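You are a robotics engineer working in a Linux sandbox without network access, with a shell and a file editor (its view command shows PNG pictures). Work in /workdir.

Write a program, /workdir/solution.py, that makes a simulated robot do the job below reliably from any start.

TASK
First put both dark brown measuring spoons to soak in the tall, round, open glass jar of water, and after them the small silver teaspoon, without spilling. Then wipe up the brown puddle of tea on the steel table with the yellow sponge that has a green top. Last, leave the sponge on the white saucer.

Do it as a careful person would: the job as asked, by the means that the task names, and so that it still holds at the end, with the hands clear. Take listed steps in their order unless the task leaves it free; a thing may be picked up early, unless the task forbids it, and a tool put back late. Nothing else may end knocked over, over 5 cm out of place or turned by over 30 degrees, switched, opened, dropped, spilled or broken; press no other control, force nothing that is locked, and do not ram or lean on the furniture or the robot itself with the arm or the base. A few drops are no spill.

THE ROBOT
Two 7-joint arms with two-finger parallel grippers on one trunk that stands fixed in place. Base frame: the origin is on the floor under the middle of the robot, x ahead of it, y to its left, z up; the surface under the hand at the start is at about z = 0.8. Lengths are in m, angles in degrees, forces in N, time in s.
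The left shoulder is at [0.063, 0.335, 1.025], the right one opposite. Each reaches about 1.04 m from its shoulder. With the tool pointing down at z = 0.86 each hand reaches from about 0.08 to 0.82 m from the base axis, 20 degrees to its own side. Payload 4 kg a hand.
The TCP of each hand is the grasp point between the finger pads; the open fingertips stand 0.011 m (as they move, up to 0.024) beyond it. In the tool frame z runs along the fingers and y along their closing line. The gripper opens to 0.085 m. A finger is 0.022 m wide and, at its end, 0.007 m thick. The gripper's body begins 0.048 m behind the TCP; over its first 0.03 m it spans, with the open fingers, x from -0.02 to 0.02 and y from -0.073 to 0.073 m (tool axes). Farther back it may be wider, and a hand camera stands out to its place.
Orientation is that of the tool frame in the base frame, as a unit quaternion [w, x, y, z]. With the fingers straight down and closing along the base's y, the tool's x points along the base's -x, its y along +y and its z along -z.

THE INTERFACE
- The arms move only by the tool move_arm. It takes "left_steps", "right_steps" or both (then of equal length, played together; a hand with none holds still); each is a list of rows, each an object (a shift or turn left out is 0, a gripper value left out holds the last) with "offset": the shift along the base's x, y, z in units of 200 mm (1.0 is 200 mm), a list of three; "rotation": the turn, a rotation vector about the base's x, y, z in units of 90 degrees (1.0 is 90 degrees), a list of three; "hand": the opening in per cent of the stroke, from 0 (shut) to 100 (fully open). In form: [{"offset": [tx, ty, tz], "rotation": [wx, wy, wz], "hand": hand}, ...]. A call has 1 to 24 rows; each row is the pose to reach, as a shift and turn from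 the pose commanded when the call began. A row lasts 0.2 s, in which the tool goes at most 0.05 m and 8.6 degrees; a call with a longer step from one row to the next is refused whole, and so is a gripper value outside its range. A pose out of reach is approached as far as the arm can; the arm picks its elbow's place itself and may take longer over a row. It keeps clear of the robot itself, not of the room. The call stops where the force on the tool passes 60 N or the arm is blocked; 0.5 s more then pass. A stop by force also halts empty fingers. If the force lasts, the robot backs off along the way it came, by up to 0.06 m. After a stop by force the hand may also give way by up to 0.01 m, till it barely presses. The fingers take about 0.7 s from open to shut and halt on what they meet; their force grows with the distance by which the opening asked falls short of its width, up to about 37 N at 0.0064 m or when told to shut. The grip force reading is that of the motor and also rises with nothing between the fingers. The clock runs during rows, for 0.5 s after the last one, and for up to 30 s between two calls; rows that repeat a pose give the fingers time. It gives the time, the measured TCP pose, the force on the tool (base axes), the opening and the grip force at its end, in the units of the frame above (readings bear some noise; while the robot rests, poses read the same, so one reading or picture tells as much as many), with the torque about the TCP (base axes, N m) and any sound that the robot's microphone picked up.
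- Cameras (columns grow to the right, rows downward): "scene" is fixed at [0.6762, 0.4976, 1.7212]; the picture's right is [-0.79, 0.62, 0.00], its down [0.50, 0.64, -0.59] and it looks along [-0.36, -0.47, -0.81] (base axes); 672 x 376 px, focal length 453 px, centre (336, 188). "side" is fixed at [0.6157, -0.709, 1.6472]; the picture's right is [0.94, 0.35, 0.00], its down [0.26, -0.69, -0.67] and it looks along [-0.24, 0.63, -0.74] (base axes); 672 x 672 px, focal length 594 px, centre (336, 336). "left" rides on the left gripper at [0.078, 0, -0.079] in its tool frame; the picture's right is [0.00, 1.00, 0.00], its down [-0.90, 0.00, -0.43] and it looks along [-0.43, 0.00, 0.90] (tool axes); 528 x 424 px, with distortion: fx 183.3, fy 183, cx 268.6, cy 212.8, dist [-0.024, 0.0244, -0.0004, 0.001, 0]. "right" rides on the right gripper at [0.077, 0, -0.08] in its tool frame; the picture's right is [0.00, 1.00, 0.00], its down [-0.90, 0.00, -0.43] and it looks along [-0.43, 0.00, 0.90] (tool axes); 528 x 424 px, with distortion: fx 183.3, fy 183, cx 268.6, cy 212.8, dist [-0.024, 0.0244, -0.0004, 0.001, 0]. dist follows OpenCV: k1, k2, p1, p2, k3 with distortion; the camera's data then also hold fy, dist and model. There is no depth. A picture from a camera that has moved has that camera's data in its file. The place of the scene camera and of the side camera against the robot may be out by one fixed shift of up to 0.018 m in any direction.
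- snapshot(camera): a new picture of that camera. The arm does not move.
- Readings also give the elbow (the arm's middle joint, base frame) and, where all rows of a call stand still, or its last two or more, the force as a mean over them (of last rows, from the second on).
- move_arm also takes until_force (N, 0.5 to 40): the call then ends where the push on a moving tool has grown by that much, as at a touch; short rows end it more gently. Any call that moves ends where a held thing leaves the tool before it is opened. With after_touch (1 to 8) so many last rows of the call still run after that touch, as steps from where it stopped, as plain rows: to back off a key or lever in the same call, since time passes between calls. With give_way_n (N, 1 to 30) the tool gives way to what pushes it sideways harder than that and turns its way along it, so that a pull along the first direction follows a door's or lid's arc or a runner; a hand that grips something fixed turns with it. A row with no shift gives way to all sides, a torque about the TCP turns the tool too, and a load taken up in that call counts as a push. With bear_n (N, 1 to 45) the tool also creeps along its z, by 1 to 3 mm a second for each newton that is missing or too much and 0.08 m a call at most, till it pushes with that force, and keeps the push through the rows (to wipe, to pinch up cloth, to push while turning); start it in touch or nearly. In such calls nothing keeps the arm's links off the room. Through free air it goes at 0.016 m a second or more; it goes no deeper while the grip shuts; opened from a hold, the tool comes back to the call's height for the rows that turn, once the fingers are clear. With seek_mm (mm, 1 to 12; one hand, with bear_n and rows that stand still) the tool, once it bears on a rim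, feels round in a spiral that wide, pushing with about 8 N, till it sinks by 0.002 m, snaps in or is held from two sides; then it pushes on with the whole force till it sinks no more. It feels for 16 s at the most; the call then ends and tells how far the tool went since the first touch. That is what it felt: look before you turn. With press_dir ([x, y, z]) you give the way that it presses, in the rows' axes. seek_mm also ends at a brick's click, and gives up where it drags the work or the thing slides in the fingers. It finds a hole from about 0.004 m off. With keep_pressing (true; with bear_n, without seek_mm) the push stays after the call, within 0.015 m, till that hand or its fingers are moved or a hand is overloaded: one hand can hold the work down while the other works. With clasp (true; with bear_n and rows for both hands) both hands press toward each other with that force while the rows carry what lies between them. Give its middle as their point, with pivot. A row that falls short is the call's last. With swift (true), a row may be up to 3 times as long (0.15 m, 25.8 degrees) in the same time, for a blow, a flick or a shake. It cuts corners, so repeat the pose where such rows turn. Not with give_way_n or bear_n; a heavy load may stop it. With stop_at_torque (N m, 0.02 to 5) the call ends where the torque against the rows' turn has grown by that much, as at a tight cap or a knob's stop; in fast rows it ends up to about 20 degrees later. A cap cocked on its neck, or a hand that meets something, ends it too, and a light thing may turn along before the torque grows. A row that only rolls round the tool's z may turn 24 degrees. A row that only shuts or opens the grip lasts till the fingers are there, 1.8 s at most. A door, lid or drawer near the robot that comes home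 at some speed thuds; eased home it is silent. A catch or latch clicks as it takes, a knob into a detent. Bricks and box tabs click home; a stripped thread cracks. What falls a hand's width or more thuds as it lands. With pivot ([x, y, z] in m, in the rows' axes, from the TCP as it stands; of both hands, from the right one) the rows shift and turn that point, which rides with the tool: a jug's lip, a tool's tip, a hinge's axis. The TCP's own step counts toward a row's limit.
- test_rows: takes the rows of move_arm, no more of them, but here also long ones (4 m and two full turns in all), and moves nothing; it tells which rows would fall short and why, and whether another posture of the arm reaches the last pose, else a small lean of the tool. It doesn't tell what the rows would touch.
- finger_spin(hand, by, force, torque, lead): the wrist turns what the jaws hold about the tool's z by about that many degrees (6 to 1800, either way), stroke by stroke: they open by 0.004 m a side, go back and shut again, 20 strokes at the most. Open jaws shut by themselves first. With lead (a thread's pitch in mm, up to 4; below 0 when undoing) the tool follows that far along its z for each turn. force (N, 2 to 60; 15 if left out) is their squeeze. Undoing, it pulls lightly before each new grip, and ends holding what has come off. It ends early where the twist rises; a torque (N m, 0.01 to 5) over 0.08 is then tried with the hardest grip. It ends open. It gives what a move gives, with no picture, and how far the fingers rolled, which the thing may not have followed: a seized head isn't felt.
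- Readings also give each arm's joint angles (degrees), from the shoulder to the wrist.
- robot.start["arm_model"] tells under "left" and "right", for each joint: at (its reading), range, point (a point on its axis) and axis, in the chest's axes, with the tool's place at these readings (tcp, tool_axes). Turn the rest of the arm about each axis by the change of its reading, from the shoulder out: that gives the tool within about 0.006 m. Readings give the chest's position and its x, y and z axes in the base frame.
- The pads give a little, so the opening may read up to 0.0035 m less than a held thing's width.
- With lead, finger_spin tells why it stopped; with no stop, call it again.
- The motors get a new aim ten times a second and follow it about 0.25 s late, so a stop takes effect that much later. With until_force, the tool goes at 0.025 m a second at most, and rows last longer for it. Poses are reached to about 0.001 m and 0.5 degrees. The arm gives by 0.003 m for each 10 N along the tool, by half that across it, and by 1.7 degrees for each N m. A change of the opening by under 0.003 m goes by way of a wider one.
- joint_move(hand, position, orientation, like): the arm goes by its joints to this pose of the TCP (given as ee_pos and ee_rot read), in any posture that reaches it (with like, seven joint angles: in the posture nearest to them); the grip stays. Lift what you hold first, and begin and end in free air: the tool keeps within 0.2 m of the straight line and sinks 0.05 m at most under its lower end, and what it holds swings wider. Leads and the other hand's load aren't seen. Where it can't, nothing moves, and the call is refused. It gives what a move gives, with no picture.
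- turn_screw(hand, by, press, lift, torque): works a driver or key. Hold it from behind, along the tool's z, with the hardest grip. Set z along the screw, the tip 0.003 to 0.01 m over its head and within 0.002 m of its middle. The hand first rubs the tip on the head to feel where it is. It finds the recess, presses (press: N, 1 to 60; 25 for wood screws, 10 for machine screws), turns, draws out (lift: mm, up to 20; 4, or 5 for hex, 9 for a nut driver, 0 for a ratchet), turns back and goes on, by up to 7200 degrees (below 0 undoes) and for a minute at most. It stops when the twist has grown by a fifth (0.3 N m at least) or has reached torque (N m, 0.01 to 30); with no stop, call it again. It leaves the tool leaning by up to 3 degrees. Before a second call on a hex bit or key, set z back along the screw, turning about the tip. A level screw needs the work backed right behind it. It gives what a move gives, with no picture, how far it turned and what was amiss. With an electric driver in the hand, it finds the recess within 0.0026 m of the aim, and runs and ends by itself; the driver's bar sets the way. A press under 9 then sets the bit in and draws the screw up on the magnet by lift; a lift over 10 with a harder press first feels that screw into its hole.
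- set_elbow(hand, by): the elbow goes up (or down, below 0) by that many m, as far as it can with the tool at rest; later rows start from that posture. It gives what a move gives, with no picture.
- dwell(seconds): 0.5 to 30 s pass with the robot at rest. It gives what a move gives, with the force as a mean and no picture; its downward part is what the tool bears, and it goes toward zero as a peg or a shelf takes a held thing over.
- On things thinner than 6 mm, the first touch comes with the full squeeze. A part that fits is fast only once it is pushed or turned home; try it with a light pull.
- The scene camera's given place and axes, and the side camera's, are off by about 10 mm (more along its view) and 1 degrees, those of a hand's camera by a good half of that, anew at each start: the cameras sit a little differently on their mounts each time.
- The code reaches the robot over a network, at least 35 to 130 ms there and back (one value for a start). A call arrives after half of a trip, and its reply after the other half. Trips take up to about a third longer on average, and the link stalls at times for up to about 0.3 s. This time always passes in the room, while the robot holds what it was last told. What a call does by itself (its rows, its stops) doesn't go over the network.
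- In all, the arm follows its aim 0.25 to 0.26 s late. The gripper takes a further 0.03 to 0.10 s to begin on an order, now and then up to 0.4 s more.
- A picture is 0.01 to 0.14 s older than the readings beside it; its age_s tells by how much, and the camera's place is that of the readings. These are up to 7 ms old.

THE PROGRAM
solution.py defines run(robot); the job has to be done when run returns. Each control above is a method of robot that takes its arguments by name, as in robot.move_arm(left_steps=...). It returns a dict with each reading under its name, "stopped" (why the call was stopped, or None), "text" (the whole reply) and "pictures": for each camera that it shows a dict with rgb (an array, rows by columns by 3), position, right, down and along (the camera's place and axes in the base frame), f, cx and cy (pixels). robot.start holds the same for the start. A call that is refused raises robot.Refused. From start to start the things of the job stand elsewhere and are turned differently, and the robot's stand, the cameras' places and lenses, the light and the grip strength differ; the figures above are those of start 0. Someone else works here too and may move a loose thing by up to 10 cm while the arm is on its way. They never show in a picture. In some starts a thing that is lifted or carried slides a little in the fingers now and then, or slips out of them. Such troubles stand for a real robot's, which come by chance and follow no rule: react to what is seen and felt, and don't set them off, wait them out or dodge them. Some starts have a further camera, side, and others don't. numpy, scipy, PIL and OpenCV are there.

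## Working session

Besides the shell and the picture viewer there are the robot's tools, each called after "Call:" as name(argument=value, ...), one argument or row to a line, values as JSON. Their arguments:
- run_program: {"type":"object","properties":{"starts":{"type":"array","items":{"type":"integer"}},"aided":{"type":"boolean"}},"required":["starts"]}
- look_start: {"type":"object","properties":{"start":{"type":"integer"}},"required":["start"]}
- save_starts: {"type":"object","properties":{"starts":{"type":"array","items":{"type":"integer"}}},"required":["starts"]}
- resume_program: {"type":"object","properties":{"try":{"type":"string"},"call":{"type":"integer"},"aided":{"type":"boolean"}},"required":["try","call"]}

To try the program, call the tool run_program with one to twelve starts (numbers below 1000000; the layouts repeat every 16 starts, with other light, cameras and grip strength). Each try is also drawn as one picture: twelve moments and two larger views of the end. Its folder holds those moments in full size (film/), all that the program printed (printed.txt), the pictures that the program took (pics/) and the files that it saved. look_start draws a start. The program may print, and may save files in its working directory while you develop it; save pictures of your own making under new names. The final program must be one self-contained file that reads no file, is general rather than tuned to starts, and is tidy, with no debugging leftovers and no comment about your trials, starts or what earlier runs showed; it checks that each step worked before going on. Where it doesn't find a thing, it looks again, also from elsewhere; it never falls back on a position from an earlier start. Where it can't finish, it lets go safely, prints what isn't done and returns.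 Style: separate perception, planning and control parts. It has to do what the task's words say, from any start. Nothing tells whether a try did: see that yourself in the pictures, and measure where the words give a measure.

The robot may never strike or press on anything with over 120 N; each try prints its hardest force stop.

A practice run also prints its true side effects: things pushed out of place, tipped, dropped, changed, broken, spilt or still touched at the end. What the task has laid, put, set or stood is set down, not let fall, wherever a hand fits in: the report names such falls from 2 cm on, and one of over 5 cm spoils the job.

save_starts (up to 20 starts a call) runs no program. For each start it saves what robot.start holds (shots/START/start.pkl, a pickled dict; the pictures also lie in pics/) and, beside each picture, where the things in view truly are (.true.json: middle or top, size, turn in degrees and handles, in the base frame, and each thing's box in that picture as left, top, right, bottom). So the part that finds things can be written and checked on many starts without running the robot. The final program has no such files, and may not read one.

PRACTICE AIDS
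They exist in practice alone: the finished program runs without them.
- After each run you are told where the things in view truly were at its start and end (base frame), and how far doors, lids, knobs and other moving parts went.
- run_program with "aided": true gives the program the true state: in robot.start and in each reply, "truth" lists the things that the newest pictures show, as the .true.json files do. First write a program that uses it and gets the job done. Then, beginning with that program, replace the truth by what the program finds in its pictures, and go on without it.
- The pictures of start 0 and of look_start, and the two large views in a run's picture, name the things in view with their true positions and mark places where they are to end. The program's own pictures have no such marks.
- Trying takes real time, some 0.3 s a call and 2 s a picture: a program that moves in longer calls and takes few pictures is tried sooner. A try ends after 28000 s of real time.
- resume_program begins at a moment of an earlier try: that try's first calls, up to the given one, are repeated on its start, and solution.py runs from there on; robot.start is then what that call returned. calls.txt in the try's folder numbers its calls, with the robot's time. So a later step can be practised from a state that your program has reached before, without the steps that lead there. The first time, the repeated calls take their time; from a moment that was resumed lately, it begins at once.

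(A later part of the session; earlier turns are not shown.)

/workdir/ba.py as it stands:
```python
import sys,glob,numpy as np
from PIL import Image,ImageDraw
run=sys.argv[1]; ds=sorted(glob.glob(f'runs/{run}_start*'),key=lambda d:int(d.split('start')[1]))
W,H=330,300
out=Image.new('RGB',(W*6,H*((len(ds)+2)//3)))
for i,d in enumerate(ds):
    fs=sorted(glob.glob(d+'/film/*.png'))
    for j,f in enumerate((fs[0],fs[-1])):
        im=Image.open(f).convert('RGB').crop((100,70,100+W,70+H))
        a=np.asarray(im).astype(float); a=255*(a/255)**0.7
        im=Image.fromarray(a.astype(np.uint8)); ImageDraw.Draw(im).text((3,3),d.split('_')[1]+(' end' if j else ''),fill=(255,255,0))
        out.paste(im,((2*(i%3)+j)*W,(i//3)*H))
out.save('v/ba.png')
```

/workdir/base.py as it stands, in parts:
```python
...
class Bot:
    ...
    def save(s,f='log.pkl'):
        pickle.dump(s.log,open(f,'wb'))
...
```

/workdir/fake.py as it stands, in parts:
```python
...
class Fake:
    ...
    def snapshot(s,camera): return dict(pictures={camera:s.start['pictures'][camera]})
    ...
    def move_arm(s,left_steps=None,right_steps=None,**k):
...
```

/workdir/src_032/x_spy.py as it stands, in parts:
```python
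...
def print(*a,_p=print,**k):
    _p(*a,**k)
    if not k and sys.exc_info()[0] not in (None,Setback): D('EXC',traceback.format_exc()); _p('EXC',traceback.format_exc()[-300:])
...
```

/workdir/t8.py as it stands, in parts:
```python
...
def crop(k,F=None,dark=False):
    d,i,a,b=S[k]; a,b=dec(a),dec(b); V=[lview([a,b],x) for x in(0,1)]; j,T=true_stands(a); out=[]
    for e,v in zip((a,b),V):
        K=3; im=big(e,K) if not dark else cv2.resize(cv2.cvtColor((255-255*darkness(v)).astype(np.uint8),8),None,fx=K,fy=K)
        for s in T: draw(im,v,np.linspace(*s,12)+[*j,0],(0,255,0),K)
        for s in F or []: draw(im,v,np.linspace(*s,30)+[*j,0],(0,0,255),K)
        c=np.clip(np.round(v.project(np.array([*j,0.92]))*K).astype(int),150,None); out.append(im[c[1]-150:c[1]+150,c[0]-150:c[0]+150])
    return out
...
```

View /workdir/v/a.png

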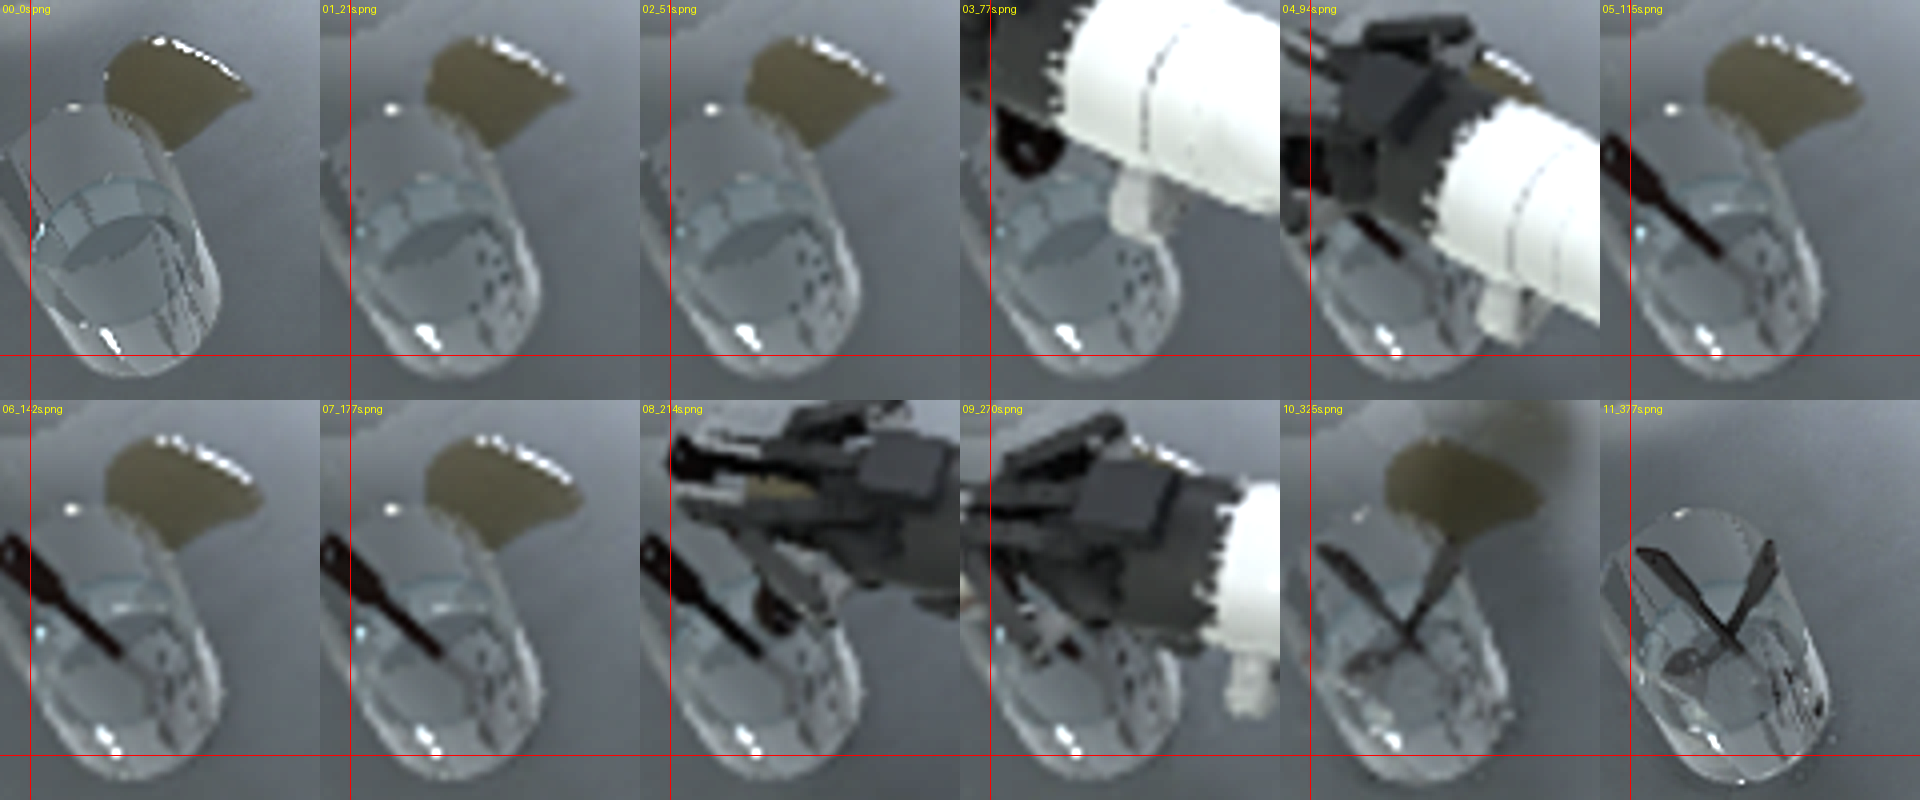

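```bash
cd /workdir; cat > mont.py <<'EOF'
import sys,glob,numpy as np
from PIL import Image,ImageDraw
d=sys.argv[1]; cols=int(sys.argv[2]); ids=sys.argv[3:]
W,H=480,400
out=Image.new('RGB',(cols*W,H*((len(ids)+cols-1)//cols)))
for i,n in enumerate(ids):
    f=glob.glob(f'runs/{d}/pics/{int(n):03d}_*.png')[0]
    im=Image.open(f).convert('RGB').crop((108,40,428,307)).resize((W,H),Image.BICUBIC)
    a=np.asarray(im).astype(float); a=255*(a/255)**0.6; im=Image.fromarray(a.astype(np.uint8))
    ImageDraw.Draw(im).text((3,3),f.split('/')[-1],fill=(255,255,0)); out.paste(im,(i%cols*W,i//cols*H))
out.save('v/a.png')
EOF
python mont.py 032_start111 4 138 146 148 172 173 176 183 185; sed -n '170,186p' runs/032_start111/calls.txt | tr '\n' ';'
```

```text
170 340.2 s move_arm;171 343.9 s move_arm;172 347.6 s move_arm;173 349.4 s move_arm;174 349.4 s snapshot;175 353.6 s move_arm;176 353.7 s snapshot;177 355.4 s move_arm;178 355.5 s snapshot;179 357.4 s move_arm;180 357.5 s snapshot;181 359.6 s move_arm;182 359.6 s snapshot;183 362.8 s move_arm;184 365.1 s move_arm;185 366.2 s move_arm;186 367.4 s move_arm;
```

View /workdir/v/a.png

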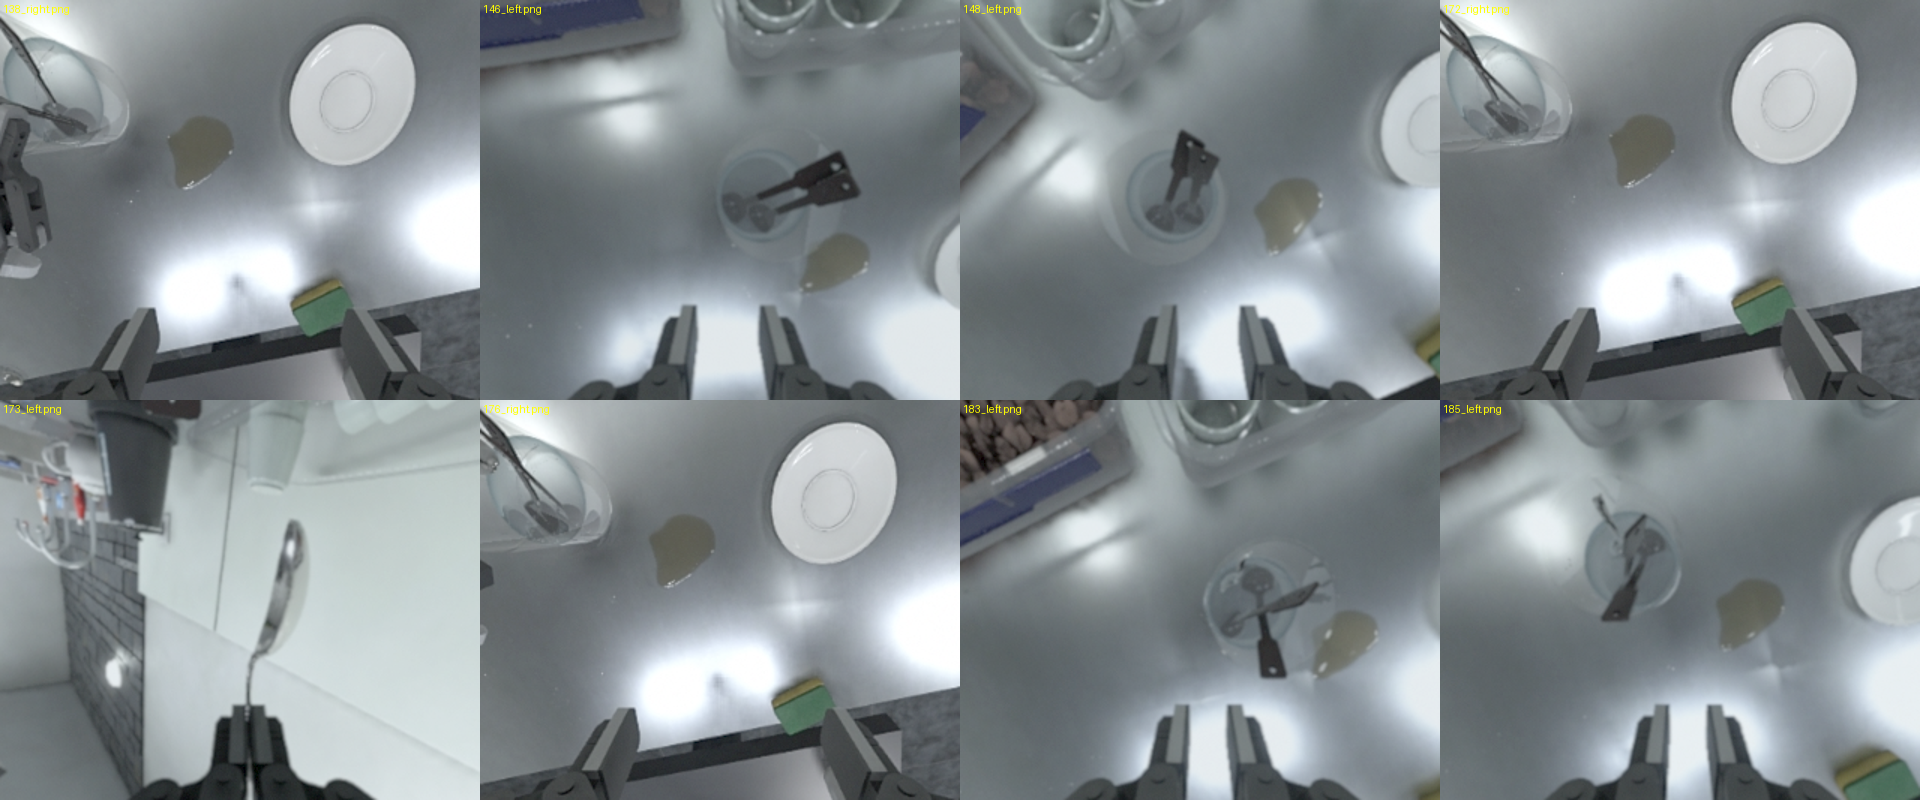

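```bash
cd /workdir; n=$(ls runs/032_start111/pics | grep png | grep -v ^000 | grep -n 176_right | cut -d: -f1); grep snapshot runs/032_start111/calls.txt | sed -n "${n}p"; sed -n '143,160p' runs/032_start111/calls.txt | tr '\n' ';'; cat > solution.py <<'EOF'
def run(robot):
    def show(tag,r=None):
        s=robot.snapshot(camera='right'); T=s['truth']; T=T['things'] if isinstance(T,dict) else T
        r=r or s
        print(tag,r.get('left_ee_pos'),r.get('left_force'),r.get('sound'),[(t['name'][:5],t['centre'],t.get('yaw'),t.get('tilt')) for t in T if any(n in t['name'] for n in('spoon','jar'))])
    show('before',robot.start)
    show('opened',robot.move_arm(left_steps=[{'hand':100*0.01693/0.085}]))
    show('dwell',robot.dwell(seconds=1.5))
    show('risen',robot.move_arm(left_steps=[{'offset':[0,0,0.05*i]} for i in range(1,9)]))
    show('dwell',robot.dwell(seconds=10))
EOF
```

```text
147 283.8 s snapshot
143 276.7 s snapshot;144 276.7 s snapshot;145 280.4 s move_arm;146 283.8 s move_arm;147 283.8 s snapshot;148 284.8 s move_arm;149 287.0 s move_arm;150 289.3 s move_arm;151 293.1 s move_arm;152 296.6 s move_arm;153 296.7 s snapshot;154 298.2 s move_arm;155 298.3 s snapshot;156 304.0 s move_arm;157 307.0 s move_arm;158 307.2 s snapshot;159 310.9 s move_arm;160 313.8 s move_arm;
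```

Call:
resume_program(
  try="032_start111",
  call=147,
  aided=true,
)

```text
start 111: the program ran to its end; ended at 300 s after 9 calls; force stops 0; side effects: none; picture: runs/033_start111/film.png
truly, at the start (base frame, m): measuring spoon middle [0.423, 0.199, 0.803], turned 0.0 degrees; glass storage jar middle [0.727, -0.009, 0.882], turned 5.0 degrees; measuring spoon middle [0.42, 0.128, 0.803], turned 0.0 degrees; teaspoon middle [0.36, 0.411, 0.807], turned -152.0 degrees; sponge middle [0.34, -0.252, 0.816]; saucer middle [0.643, -0.326, 0.81], turned 133.0 degrees
truly, at the end (base frame, m): measuring spoon middle [0.712, -0.003, 0.894], turned 116.0 degrees; glass storage jar middle [0.726, -0.002, 0.882], turned 3.0 degrees; measuring spoon middle [0.724, -0.008, 0.895], turned -24.0 degrees; teaspoon middle [0.76, 0.006, 0.874], turned 134.0 degrees; sponge middle [0.34, -0.252, 0.816]; saucer middle [0.643, -0.326, 0.81], turned 133.0 degrees; tea cup middle [0.912, -0.014, 0.862], turned -90.0 degrees; tea cup middle [0.912, -0.014, 0.838], turned -90.0 degrees; front handle of the herb box middle [0.865, 0.229, 0.897], turned to 0.0 degrees (shut 0.0, open 95.0); tea cup middle [0.919, -0.095, 0.838], turned -81.0 degrees; tea cup middle [0.93, -0.184, 0.838], turned -90.0 degrees; tea cup middle [1.009, -0.012, 0.835], turned -84.0 degrees; cup tub middle [0.982, -0.142, 0.854], turned -84.0 degrees; tea cup middle [1.014, -0.059, 0.837], turned -84.0 degrees; tea cup middle [1.018, -0.106, 0.838], turned -85.0 degrees; tea cup middle [0.982, -0.259, 0.91], turned -90.0 degrees
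truly, parts that move: front handle of the herb box turns from 0 (shut) to 95 (open) degrees: 0 at the start, 0 to 0 on the way, 0 at the end; front handle of the first large storage box turns from 0 (shut) to 95 (open) degrees: 0 at the start, 0 to 0 on the way, 0 at the end
before [0.7483, 0.0038, 0.9899] [1.1, -1.2, -1.3] None [('measu', [0.734, -0.017, 0.886], 117.0, 61), ('glass', [0.727, -0.009, 0.882], 5.0, 0), ('measu', [0.722, -0.037, 0.893], 132.0, 71), ('teasp', [0.756, -0.004, 0.973], 114.0, 91)]
opened [0.7481, 0.0038, 0.9909] [0.2, -0.3, 0.0] None [('measu', [0.711, -0.003, 0.9], 110.0, 86), ('glass', [0.725, -0.004, 0.882], 5.0, 0), ('measu', [0.706, -0.004, 0.937], -5.0, 109), ('teasp', [0.758, 0.002, 0.874], 126.0, 89)]
dwell [0.7481, 0.0038, 0.9908] [-0.1, -0.2, -0.5] None [('measu', [0.713, -0.004, 0.896], 121.0, 89), ('glass', [0.726, -0.004, 0.882], 4.0, 0), ('measu', [0.712, -0.011, 0.934], -13.0, 124), ('teasp', [0.759, 0.006, 0.874], 138.0, 87)]
risen [0.7479, 0.0037, 1.071] [-1.0, 0.2, 0.7] None [('measu', [0.714, -0.003, 0.896], 121.0, 89), ('glass', [0.726, -0.003, 0.882], 4.0, 0), ('measu', [0.724, -0.009, 0.895], -22.0, 116), ('teasp', [0.76, 0.006, 0.874], 137.0, 87)]
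dwell [0.748, 0.0039, 1.0706] [-0.8, 0.2, -0.6] None [('measu', [0.711, -0.003, 0.894], 116.0, 88), ('glass', [0.726, -0.002, 0.882], 3.0, 0), ('measu', [0.724, -0.008, 0.895], -24.0, 116), ('teasp', [0.76, 0.006, 0.874], 134.0, 87)]
```

```bash
cd /workdir; cp solution_032.py solution.py
```

```text
(no output)
```

Call:
run_program(
  starts=[112,113,114,115,116,117,118,119,120,121,122,123],
)

```text
start 112: the program ran to its end; ended at 288 s after 139 calls; force stops 0; side effects: none; picture: runs/034_start112/film.png
truly, at the start (base frame, m): measuring spoon middle [0.373, 0.199, 0.803], turned 0.0 degrees; glass storage jar middle [0.686, 0.18, 0.882], turned -151.0 degrees; measuring spoon middle [0.37, 0.128, 0.803], turned 0.0 degrees; teaspoon middle [0.321, 0.294, 0.807], turned 62.0 degrees; sponge middle [0.298, -0.138, 0.816]; saucer middle [0.382, -0.373, 0.81], turned -66.0 degrees
truly, at the end (base frame, m): measuring spoon middle [0.693, 0.178, 0.92], turned -163.0 degrees; glass storage jar middle [0.686, 0.18, 0.882], turned -151.0 degrees; measuring spoon middle [0.696, 0.162, 0.895], turned -168.0 degrees; teaspoon middle [0.704, 0.169, 0.868], turned 70.0 degrees; sponge middle [0.381, -0.372, 0.827]; saucer middle [0.382, -0.373, 0.81], turned -66.0 degrees; rock sugar tub middle [0.65, -0.56, 0.835], turned -87.0 degrees; soaking tub middle [0.407, 0.705, 0.847], turned -89.0 degrees; front handle of the second large storage box middle [0.826, 0.645, 1.095], turned to 0.0 degrees (shut 0.0, open 95.0); front handle of the first large storage box middle [0.826, 0.645, 1.04], turned to 0.0 degrees (shut 0.0, open 95.0)
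truly, parts that move: front handle of the herb box turns from 0 (shut) to 95 (open) degrees: 0 at the start, 0 to 0 on the way, 0 at the end; front handle of the second large storage box turns from 0 (shut) to 95 (open) degrees: 0 at the start, 0 to 0 on the way, 0 at the end; front handle of the first large storage box turns from 0 (shut) to 95 (open) degrees: 0 at the start, 0 to 0 on the way, 0 at the end
The job is done.

start 113: the program ran to its end; ended at 279 s after 135 calls; force stops 0; side effects: none; picture: runs/034_start113/film.png
truly, at the start (base frame, m): measuring spoon middle [0.372, 0.199, 0.803], turned 0.0 degrees; glass storage jar middle [0.502, -0.013, 0.882], turned 173.0 degrees; measuring spoon middle [0.369, 0.128, 0.803], turned 0.0 degrees; teaspoon middle [0.392, 0.393, 0.807], turned 130.0 degrees; sponge middle [0.513, 0.152, 0.816]; saucer middle [0.438, -0.464, 0.81], turned -74.0 degrees
truly, at the end (base frame, m): measuring spoon middle [0.506, -0.022, 0.886], turned 103.0 degrees; glass storage jar middle [0.502, -0.013, 0.882], turned 173.0 degrees; measuring spoon middle [0.486, -0.044, 0.896], turned 107.0 degrees; teaspoon middle [0.507, -0.031, 0.868], turned 29.0 degrees; sponge middle [0.439, -0.463, 0.827]; saucer middle [0.438, -0.464, 0.81], turned -74.0 degrees; rock sugar tub middle [0.65, -0.56, 0.835], turned -87.0 degrees; soaking tub middle [0.407, 0.705, 0.847], turned -89.0 degrees
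truly, parts that move: front handle of the herb box turns from 0 (shut) to 95 (open) degrees: 0 at the start, 0 to 0 on the way, 0 at the end; kettle switch turns from 0 (shut) to 14 (open) degrees: 0 at the start, 0 to 0 on the way, 0 at the end
The job is done.

start 114: the program ran to its end; ended at 440 s after 218 calls; force stops 0; side effects: none; picture: runs/034_start114/film.png
truly, at the start (base frame, m): measuring spoon middle [0.422, 0.199, 0.803], turned 0.0 degrees; glass storage jar middle [0.726, 0.331, 0.882], turned -95.0 degrees; measuring spoon middle [0.419, 0.128, 0.803], turned 0.0 degrees; teaspoon middle [0.416, 0.455, 0.807], turned -89.0 degrees; sponge middle [0.348, -0.073, 0.816]; saucer middle [0.375, -0.381, 0.81], turned -90.0 degrees
truly, at the end (base frame, m): measuring spoon middle [0.722, 0.33, 0.894], turned 126.0 degrees; glass storage jar middle [0.726, 0.331, 0.882], turned -95.0 degrees; measuring spoon middle [0.746, 0.338, 0.895], turned 114.0 degrees; teaspoon middle [0.738, 0.32, 0.869], turned -163.0 degrees; sponge middle [0.376, -0.382, 0.827]; saucer middle [0.375, -0.381, 0.81], turned -90.0 degrees; soaking tub middle [0.457, 0.705, 0.847], turned -89.0 degrees; rock sugar tub middle [0.7, -0.56, 0.835], turned -87.0 degrees
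truly, parts that move: front handle of the herb box turns from 0 (shut) to 95 (open) degrees: 0 at the start, 0 to 0 on the way, 0 at the end; front handle of the second large storage box turns from 0 (shut) to 95 (open) degrees: 0 at the start, 0 to 0 on the way, 0 at the end; front handle of the first large storage box turns from 0 (shut) to 95 (open) degrees: 0 at the start, 0 to 0 on the way, 0 at the end
Setback: the left arm did not arrive: what it held slipped out.
Setback: the left arm did not arrive: what it held slipped out.
The job is done.

start 115: the program ran to its end; ended at 297 s after 149 calls; force stops 0; side effects: none; picture: runs/034_start115/film.png
truly, at the start (base frame, m): measuring spoon middle [0.423, 0.149, 0.803], turned 0.0 degrees; glass storage jar middle [0.695, 0.229, 0.882], turned 52.0 degrees; measuring spoon middle [0.42, 0.078, 0.803], turned 0.0 degrees; teaspoon middle [0.461, 0.465, 0.807], turned -108.0 degrees; sponge middle [0.466, -0.032, 0.816]; saucer middle [0.444, -0.228, 0.81], turned 109.0 degrees
truly, at the end (base frame, m): measuring spoon middle [0.698, 0.221, 0.888], turned 114.0 degrees; glass storage jar middle [0.695, 0.229, 0.882], turned 52.0 degrees; measuring spoon middle [0.686, 0.212, 0.898], turned 115.0 degrees; teaspoon middle [0.699, 0.214, 0.868], turned 39.0 degrees; sponge middle [0.443, -0.228, 0.827]; saucer middle [0.444, -0.228, 0.81], turned 109.0 degrees; soaking tub middle [0.457, 0.655, 0.847], turned -89.0 degrees; rock sugar tub middle [0.7, -0.61, 0.835], turned -87.0 degrees
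truly, parts that move: front handle of the herb box turns from 0 (shut) to 95 (open) degrees: 0 at the start, 0 to 0 on the way, 0 at the end
The job is done.

start 116: the program ran to its end; ended at 410 s after 193 calls; force stops 0; side effects: none; picture: runs/034_start116/film.png
truly, at the start (base frame, m): measuring spoon middle [0.472, 0.249, 0.803], turned 0.0 degrees; glass storage jar middle [0.6, 0.05, 0.882], turned 64.0 degrees; measuring spoon middle [0.469, 0.178, 0.803], turned 0.0 degrees; teaspoon middle [0.423, 0.37, 0.807], turned -13.0 degrees; sponge middle [0.393, 0.058, 0.816]; saucer middle [0.456, -0.202, 0.81], turned 23.0 degrees
truly, at the end (base frame, m): measuring spoon middle [0.601, 0.04, 0.886], turned 99.0 degrees; glass storage jar middle [0.6, 0.05, 0.882], turned 64.0 degrees; measuring spoon middle [0.627, 0.044, 0.896], turned 85.0 degrees; teaspoon middle [0.596, 0.03, 0.869], turned 152.0 degrees; sponge middle [0.458, -0.201, 0.827]; saucer middle [0.456, -0.202, 0.81], turned 23.0 degrees; rock sugar tub middle [0.75, -0.51, 0.835], turned -87.0 degrees; soaking tub middle [0.507, 0.755, 0.847], turned -89.0 degrees
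truly, parts that move: front handle of the herb box turns from 0 (shut) to 95 (open) degrees: 0 at the start, 0 to 0 on the way, 0 at the end
Setback: the left arm did not arrive: what it held slipped out.
The job is done.

start 117: the program ran to its end; ended at 308 s after 146 calls; force stops 0; side effects: none; picture: runs/034_start117/film.png
truly, at the start (base frame, m): measuring spoon middle [0.423, 0.149, 0.803], turned 0.0 degrees; glass storage jar middle [0.539, 0.283, 0.882], turned -155.0 degrees; measuring spoon middle [0.42, 0.078, 0.803], turned 0.0 degrees; teaspoon middle [0.376, 0.276, 0.807], turned -172.0 degrees; sponge middle [0.417, -0.056, 0.816]; saucer middle [0.418, -0.415, 0.81], turned 133.0 degrees
truly, at the end (base frame, m): measuring spoon middle [0.533, 0.283, 0.895], turned 82.0 degrees; glass storage jar middle [0.539, 0.283, 0.882], turned -155.0 degrees; measuring spoon middle [0.551, 0.28, 0.895], turned 67.0 degrees; teaspoon middle [0.541, 0.263, 0.869], turned 163.0 degrees; sponge middle [0.42, -0.415, 0.827]; saucer middle [0.418, -0.415, 0.81], turned 133.0 degrees; soaking tub middle [0.457, 0.655, 0.847], turned -89.0 degrees; rock sugar tub middle [0.7, -0.61, 0.835], turned -87.0 degrees
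truly, parts that move: front handle of the herb box turns from 0 (shut) to 95 (open) degrees: 0 at the start, 0 to 0 on the way, 0 at the end
The job is done.

start 118: the program ran to its end; ended at 309 s after 144 calls; force stops 0; side effects: none; picture: runs/034_start118/film.png
truly, at the start (base frame, m): measuring spoon middle [0.373, 0.199, 0.803], turned 0.0 degrees; glass storage jar middle [0.619, 0.288, 0.882], turned 142.0 degrees; measuring spoon middle [0.37, 0.128, 0.803], turned 0.0 degrees; teaspoon middle [0.302, 0.382, 0.807], turned -36.0 degrees; sponge middle [0.282, -0.172, 0.816]; saucer middle [0.314, -0.344, 0.81], turned 3.0 degrees
truly, at the end (base frame, m): measuring spoon middle [0.631, 0.287, 0.886], turned 149.0 degrees; glass storage jar middle [0.619, 0.288, 0.882], turned 142.0 degrees; measuring spoon middle [0.628, 0.26, 0.892], turned 150.0 degrees; teaspoon middle [0.63, 0.276, 0.867], turned 62.0 degrees; sponge middle [0.316, -0.345, 0.827]; saucer middle [0.314, -0.344, 0.81], turned 3.0 degrees; rock sugar tub middle [0.65, -0.56, 0.835], turned -87.0 degrees; soaking tub middle [0.407, 0.705, 0.847], turned -89.0 degrees; front handle of the second large storage box middle [0.826, 0.645, 1.095], turned to 0.0 degrees (shut 0.0, open 95.0); front handle of the first large storage box middle [0.826, 0.645, 1.04], turned to 0.0 degrees (shut 0.0, open 95.0)
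truly, parts that move: front handle of the herb box turns from 0 (shut) to 95 (open) degrees: 0 at the start, 0 to 0 on the way, 0 at the end; front handle of the second large storage box turns from 0 (shut) to 95 (open) degrees: 0 at the start, 0 to 0 on the way, 0 at the end; front handle of the first large storage box turns from 0 (shut) to 95 (open) degrees: 0 at the start, 0 to 0 on the way, 0 at the end
The job is done.

start 119: the program ran to its end; ended at 361 s after 181 calls; force stops 0; side effects: none; picture: runs/034_start119/film.png
truly, at the start (base frame, m): measuring spoon middle [0.472, 0.149, 0.803], turned 0.0 degrees; glass storage jar middle [0.805, 0.2, 0.882], turned 140.0 degrees; measuring spoon middle [0.469, 0.078, 0.803], turned 0.0 degrees; teaspoon middle [0.458, 0.314, 0.807], turned 135.0 degrees; sponge middle [0.432, -0.153, 0.816]; saucer middle [0.521, -0.435, 0.81], turned -1.0 degrees
truly, at the end (base frame, m): measuring spoon middle [0.813, 0.195, 0.886], turned 141.0 degrees; glass storage jar middle [0.805, 0.2, 0.882], turned 140.0 degrees; measuring spoon middle [0.807, 0.166, 0.896], turned 160.0 degrees; teaspoon middle [0.817, 0.192, 0.864], turned 82.0 degrees; sponge middle [0.521, -0.435, 0.827]; saucer middle [0.521, -0.435, 0.81], turned -1.0 degrees; soaking tub middle [0.507, 0.655, 0.847], turned -89.0 degrees
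truly, parts that move: front handle of the herb box turns from 0 (shut) to 95 (open) degrees: 0 at the start, 0 to 0 on the way, 0 at the end
Setback: the left arm did not arrive: what it held slipped out.
The job is done.

start 120: the program ran to its end; ended at 302 s after 147 calls; force stops 0; side effects: none; picture: runs/034_start120/film.png
truly, at the start (base frame, m): measuring spoon middle [0.423, 0.199, 0.803], turned 0.0 degrees; glass storage jar middle [0.742, 0.368, 0.882], turned -103.0 degrees; measuring spoon middle [0.42, 0.128, 0.803], turned 0.0 degrees; teaspoon middle [0.361, 0.323, 0.807], turned 35.0 degrees; sponge middle [0.459, 0.033, 0.816]; saucer middle [0.488, -0.26, 0.81], turned 178.0 degrees
truly, at the end (base frame, m): measuring spoon middle [0.749, 0.358, 0.887], turned 161.0 degrees; glass storage jar middle [0.742, 0.368, 0.882], turned -103.0 degrees; measuring spoon middle [0.767, 0.381, 0.891], turned 155.0 degrees; teaspoon middle [0.755, 0.367, 0.866], turned -112.0 degrees; sponge middle [0.489, -0.259, 0.827]; saucer middle [0.488, -0.26, 0.81], turned 178.0 degrees; soaking tub middle [0.457, 0.705, 0.847], turned -89.0 degrees; rock sugar tub middle [0.7, -0.56, 0.835], turned -87.0 degrees
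truly, parts that move: front handle of the herb box turns from 0 (shut) to 95 (open) degrees: 0 at the start, 0 to 0 on the way, 0 at the end; front handle of the second large storage box turns from 0 (shut) to 95 (open) degrees: 0 at the start, 0 to 0 on the way, 0 at the end; front handle of the first large storage box turns from 0 (shut) to 95 (open) degrees: 0 at the start, 0 to 0 on the way, 0 at the end; back handle of the herb box turns from 0 (shut) to 95 (open) degrees: 0 at the start, 0 to 0 on the way, 0 at the end
The job is done.

start 121: the program ran to its end; ended at 294 s after 141 calls; force stops 0; side effects: none; picture: runs/034_start121/film.png
truly, at the start (base frame, m): measuring spoon middle [0.422, 0.249, 0.803], turned 0.0 degrees; glass storage jar middle [0.651, 0.35, 0.882], turned 21.0 degrees; measuring spoon middle [0.419, 0.178, 0.803], turned 0.0 degrees; teaspoon middle [0.371, 0.377, 0.807], turned 141.0 degrees; sponge middle [0.416, 0.035, 0.816]; saucer middle [0.641, -0.293, 0.81], turned 93.0 degrees
truly, at the end (base frame, m): measuring spoon middle [0.661, 0.35, 0.886], turned 162.0 degrees; glass storage jar middle [0.651, 0.35, 0.882], turned 20.0 degrees; measuring spoon middle [0.669, 0.322, 0.894], turned 162.0 degrees; teaspoon middle [0.668, 0.345, 0.867], turned 88.0 degrees; sponge middle [0.639, -0.293, 0.827]; saucer middle [0.641, -0.293, 0.81], turned 93.0 degrees; rock sugar tub middle [0.7, -0.51, 0.835], turned -87.0 degrees; soaking tub middle [0.457, 0.755, 0.847], turned -89.0 degrees
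truly, parts that move: front handle of the herb box turns from 0 (shut) to 95 (open) degrees: 0 at the start, 0 to 0 on the way, 0 at the end; front handle of the second large storage box turns from 0 (shut) to 95 (open) degrees: 0 at the start, 0 to 0 on the way, 0 at the end; front handle of the first large storage box turns from 0 (shut) to 95 (open) degrees: 0 at the start, 0 to 0 on the way, 0 at the end; back handle of the herb box turns from 0 (shut) to 95 (open) degrees: 0 at the start, 0 to 0 on the way, 0 at the end
The job is done.

start 122: the program ran to its end; ended at 297 s after 148 calls; force stops 0; side effects: none; picture: runs/034_start122/film.png
truly, at the start (base frame, m): measuring spoon middle [0.423, 0.199, 0.803], turned 0.0 degrees; glass storage jar middle [0.581, 0.08, 0.882], turned 170.0 degrees; measuring spoon middle [0.42, 0.128, 0.803], turned 0.0 degrees; teaspoon middle [0.434, 0.432, 0.807], turned 96.0 degrees; sponge middle [0.365, 0.003, 0.816]; saucer middle [0.526, -0.405, 0.81], turned -67.0 degrees
truly, at the end (base frame, m): measuring spoon middle [0.588, 0.071, 0.886], turned 104.0 degrees; glass storage jar middle [0.581, 0.08, 0.882], turned 170.0 degrees; measuring spoon middle [0.567, 0.05, 0.894], turned 106.0 degrees; teaspoon middle [0.588, 0.064, 0.867], turned 36.0 degrees; sponge middle [0.528, -0.406, 0.827]; saucer middle [0.526, -0.405, 0.81], turned -67.0 degrees; soaking tub middle [0.457, 0.705, 0.847], turned -89.0 degrees; rock sugar tub middle [0.7, -0.56, 0.835], turned -87.0 degrees
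truly, parts that move: front handle of the herb box turns from 0 (shut) to 95 (open) degrees: 0 at the start, 0 to 0 on the way, 0 at the end
The job is done.

start 123: the program ran to its end; ended at 288 s after 147 calls; force stops 0; side effects: none; picture: runs/034_start123/film.png
truly, at the start (base frame, m): measuring spoon middle [0.423, 0.149, 0.803], turned 0.0 degrees; glass storage jar middle [0.677, -0.038, 0.882], turned 152.0 degrees; measuring spoon middle [0.42, 0.078, 0.803], turned 0.0 degrees; teaspoon middle [0.4, 0.24, 0.807], turned 9.0 degrees; sponge middle [0.485, -0.171, 0.816]; saucer middle [0.65, -0.336, 0.81], turned 162.0 degrees
truly, at the end (base frame, m): measuring spoon middle [0.667, -0.047, 0.889], turned 101.0 degrees; glass storage jar middle [0.677, -0.038, 0.882], turned 152.0 degrees; measuring spoon middle [0.691, -0.038, 0.895], turned 89.0 degrees; teaspoon middle [0.678, -0.063, 0.87], turned 164.0 degrees; sponge middle [0.65, -0.336, 0.827]; saucer middle [0.65, -0.336, 0.81], turned 162.0 degrees; soaking tub middle [0.457, 0.655, 0.847], turned -89.0 degrees; rock sugar tub middle [0.7, -0.61, 0.835], turned -87.0 degrees
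truly, parts that move: front handle of the herb box turns from 0 (shut) to 95 (open) degrees: 0 at the start, 0 to 0 on the way, 0 at the end
The job is done.
```

```bash
cd /workdir; python ba.py 034; ls runs/034_start112/pics | grep png | tr '\n' ' '
```

```text
000_left.png 000_right.png 000_scene.png 000_side.png 002_right.png 006_right.png 008_right.png 012_left.png 015_left.png 017_left.png 020_left.png 024_left.png 026_left.png 032_left.png 041_right.png 042_left.png 045_right.png 046_left.png 051_right.png 059_left.png 061_left.png 064_left.png 066_left.png 072_left.png 082_right.png 083_left.png 088_right.png 096_left.png 098_left.png 101_left.png 103_left.png 109_left.png 117_right.png 118_left.png 122_right.png 129_left.png 131_left.png 135_right.png 137_right.png 141_right.png 150_right.png 152_right.png 154_right.png 156_right.png 158_right.png 166_right.png 
```

View /workdir/v/ba.png

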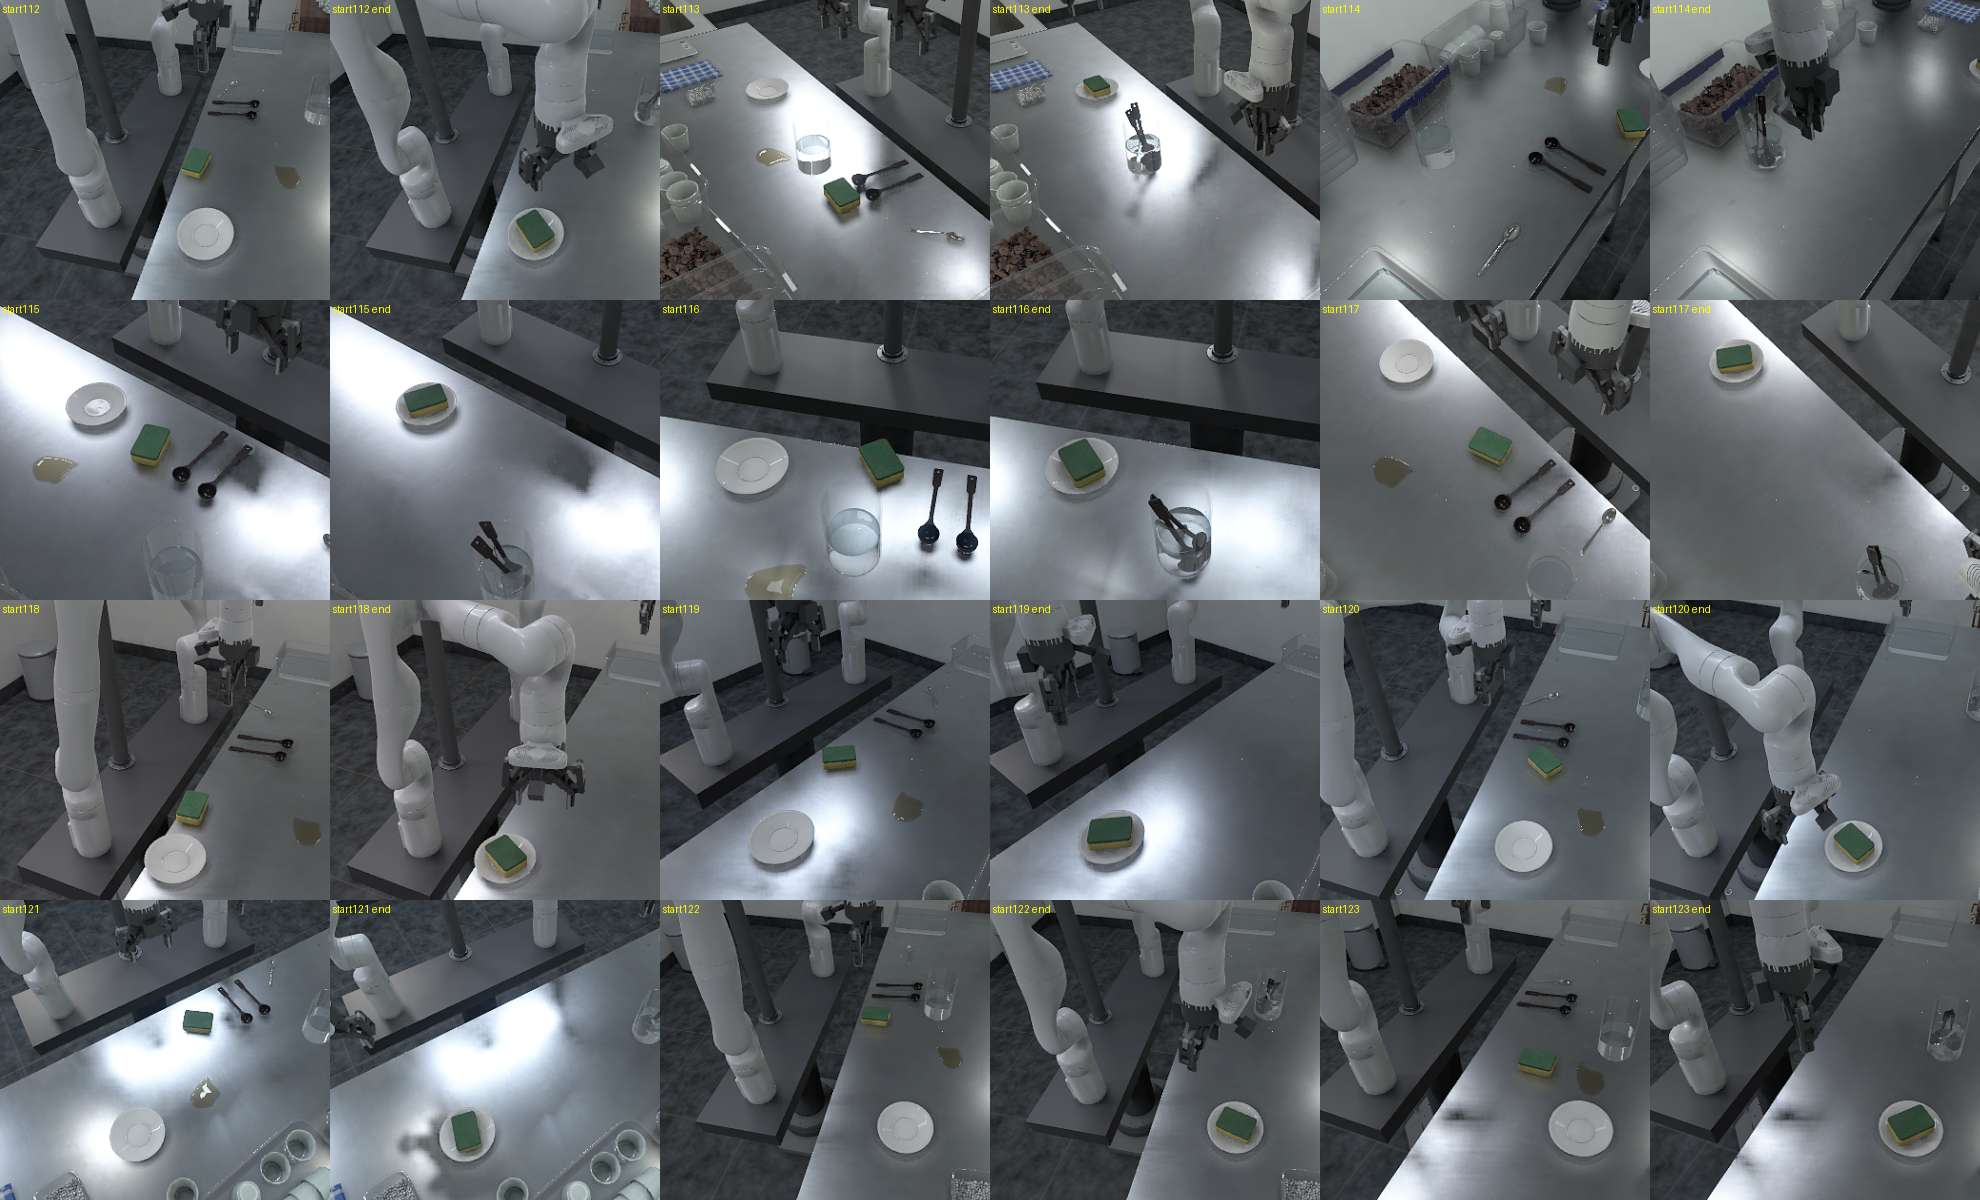

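```bash
cd /workdir; python - <<'EOF'
import glob,numpy as np
from PIL import Image,ImageDraw
d='runs/034_start112'
fs=sorted(glob.glob(d+'/film/*.png'))[5:]
out=Image.new('RGB',(len(fs)*270,400))
for i,f in enumerate(fs):
    im=Image.open(f).convert('RGB').crop((392,120,452,210)).resize((270,400),Image.BICUBIC)
    a=np.clip(np.asarray(im).astype(float)*2.2,0,255); im=Image.fromarray(a.astype(np.uint8))
    ImageDraw.Draw(im).text((3,3),f.split('/')[-1],fill=(255,255,0)); out.paste(im,(i*270,0))
out.save('v/a.png')
EOF
```

```text
(no output)
```

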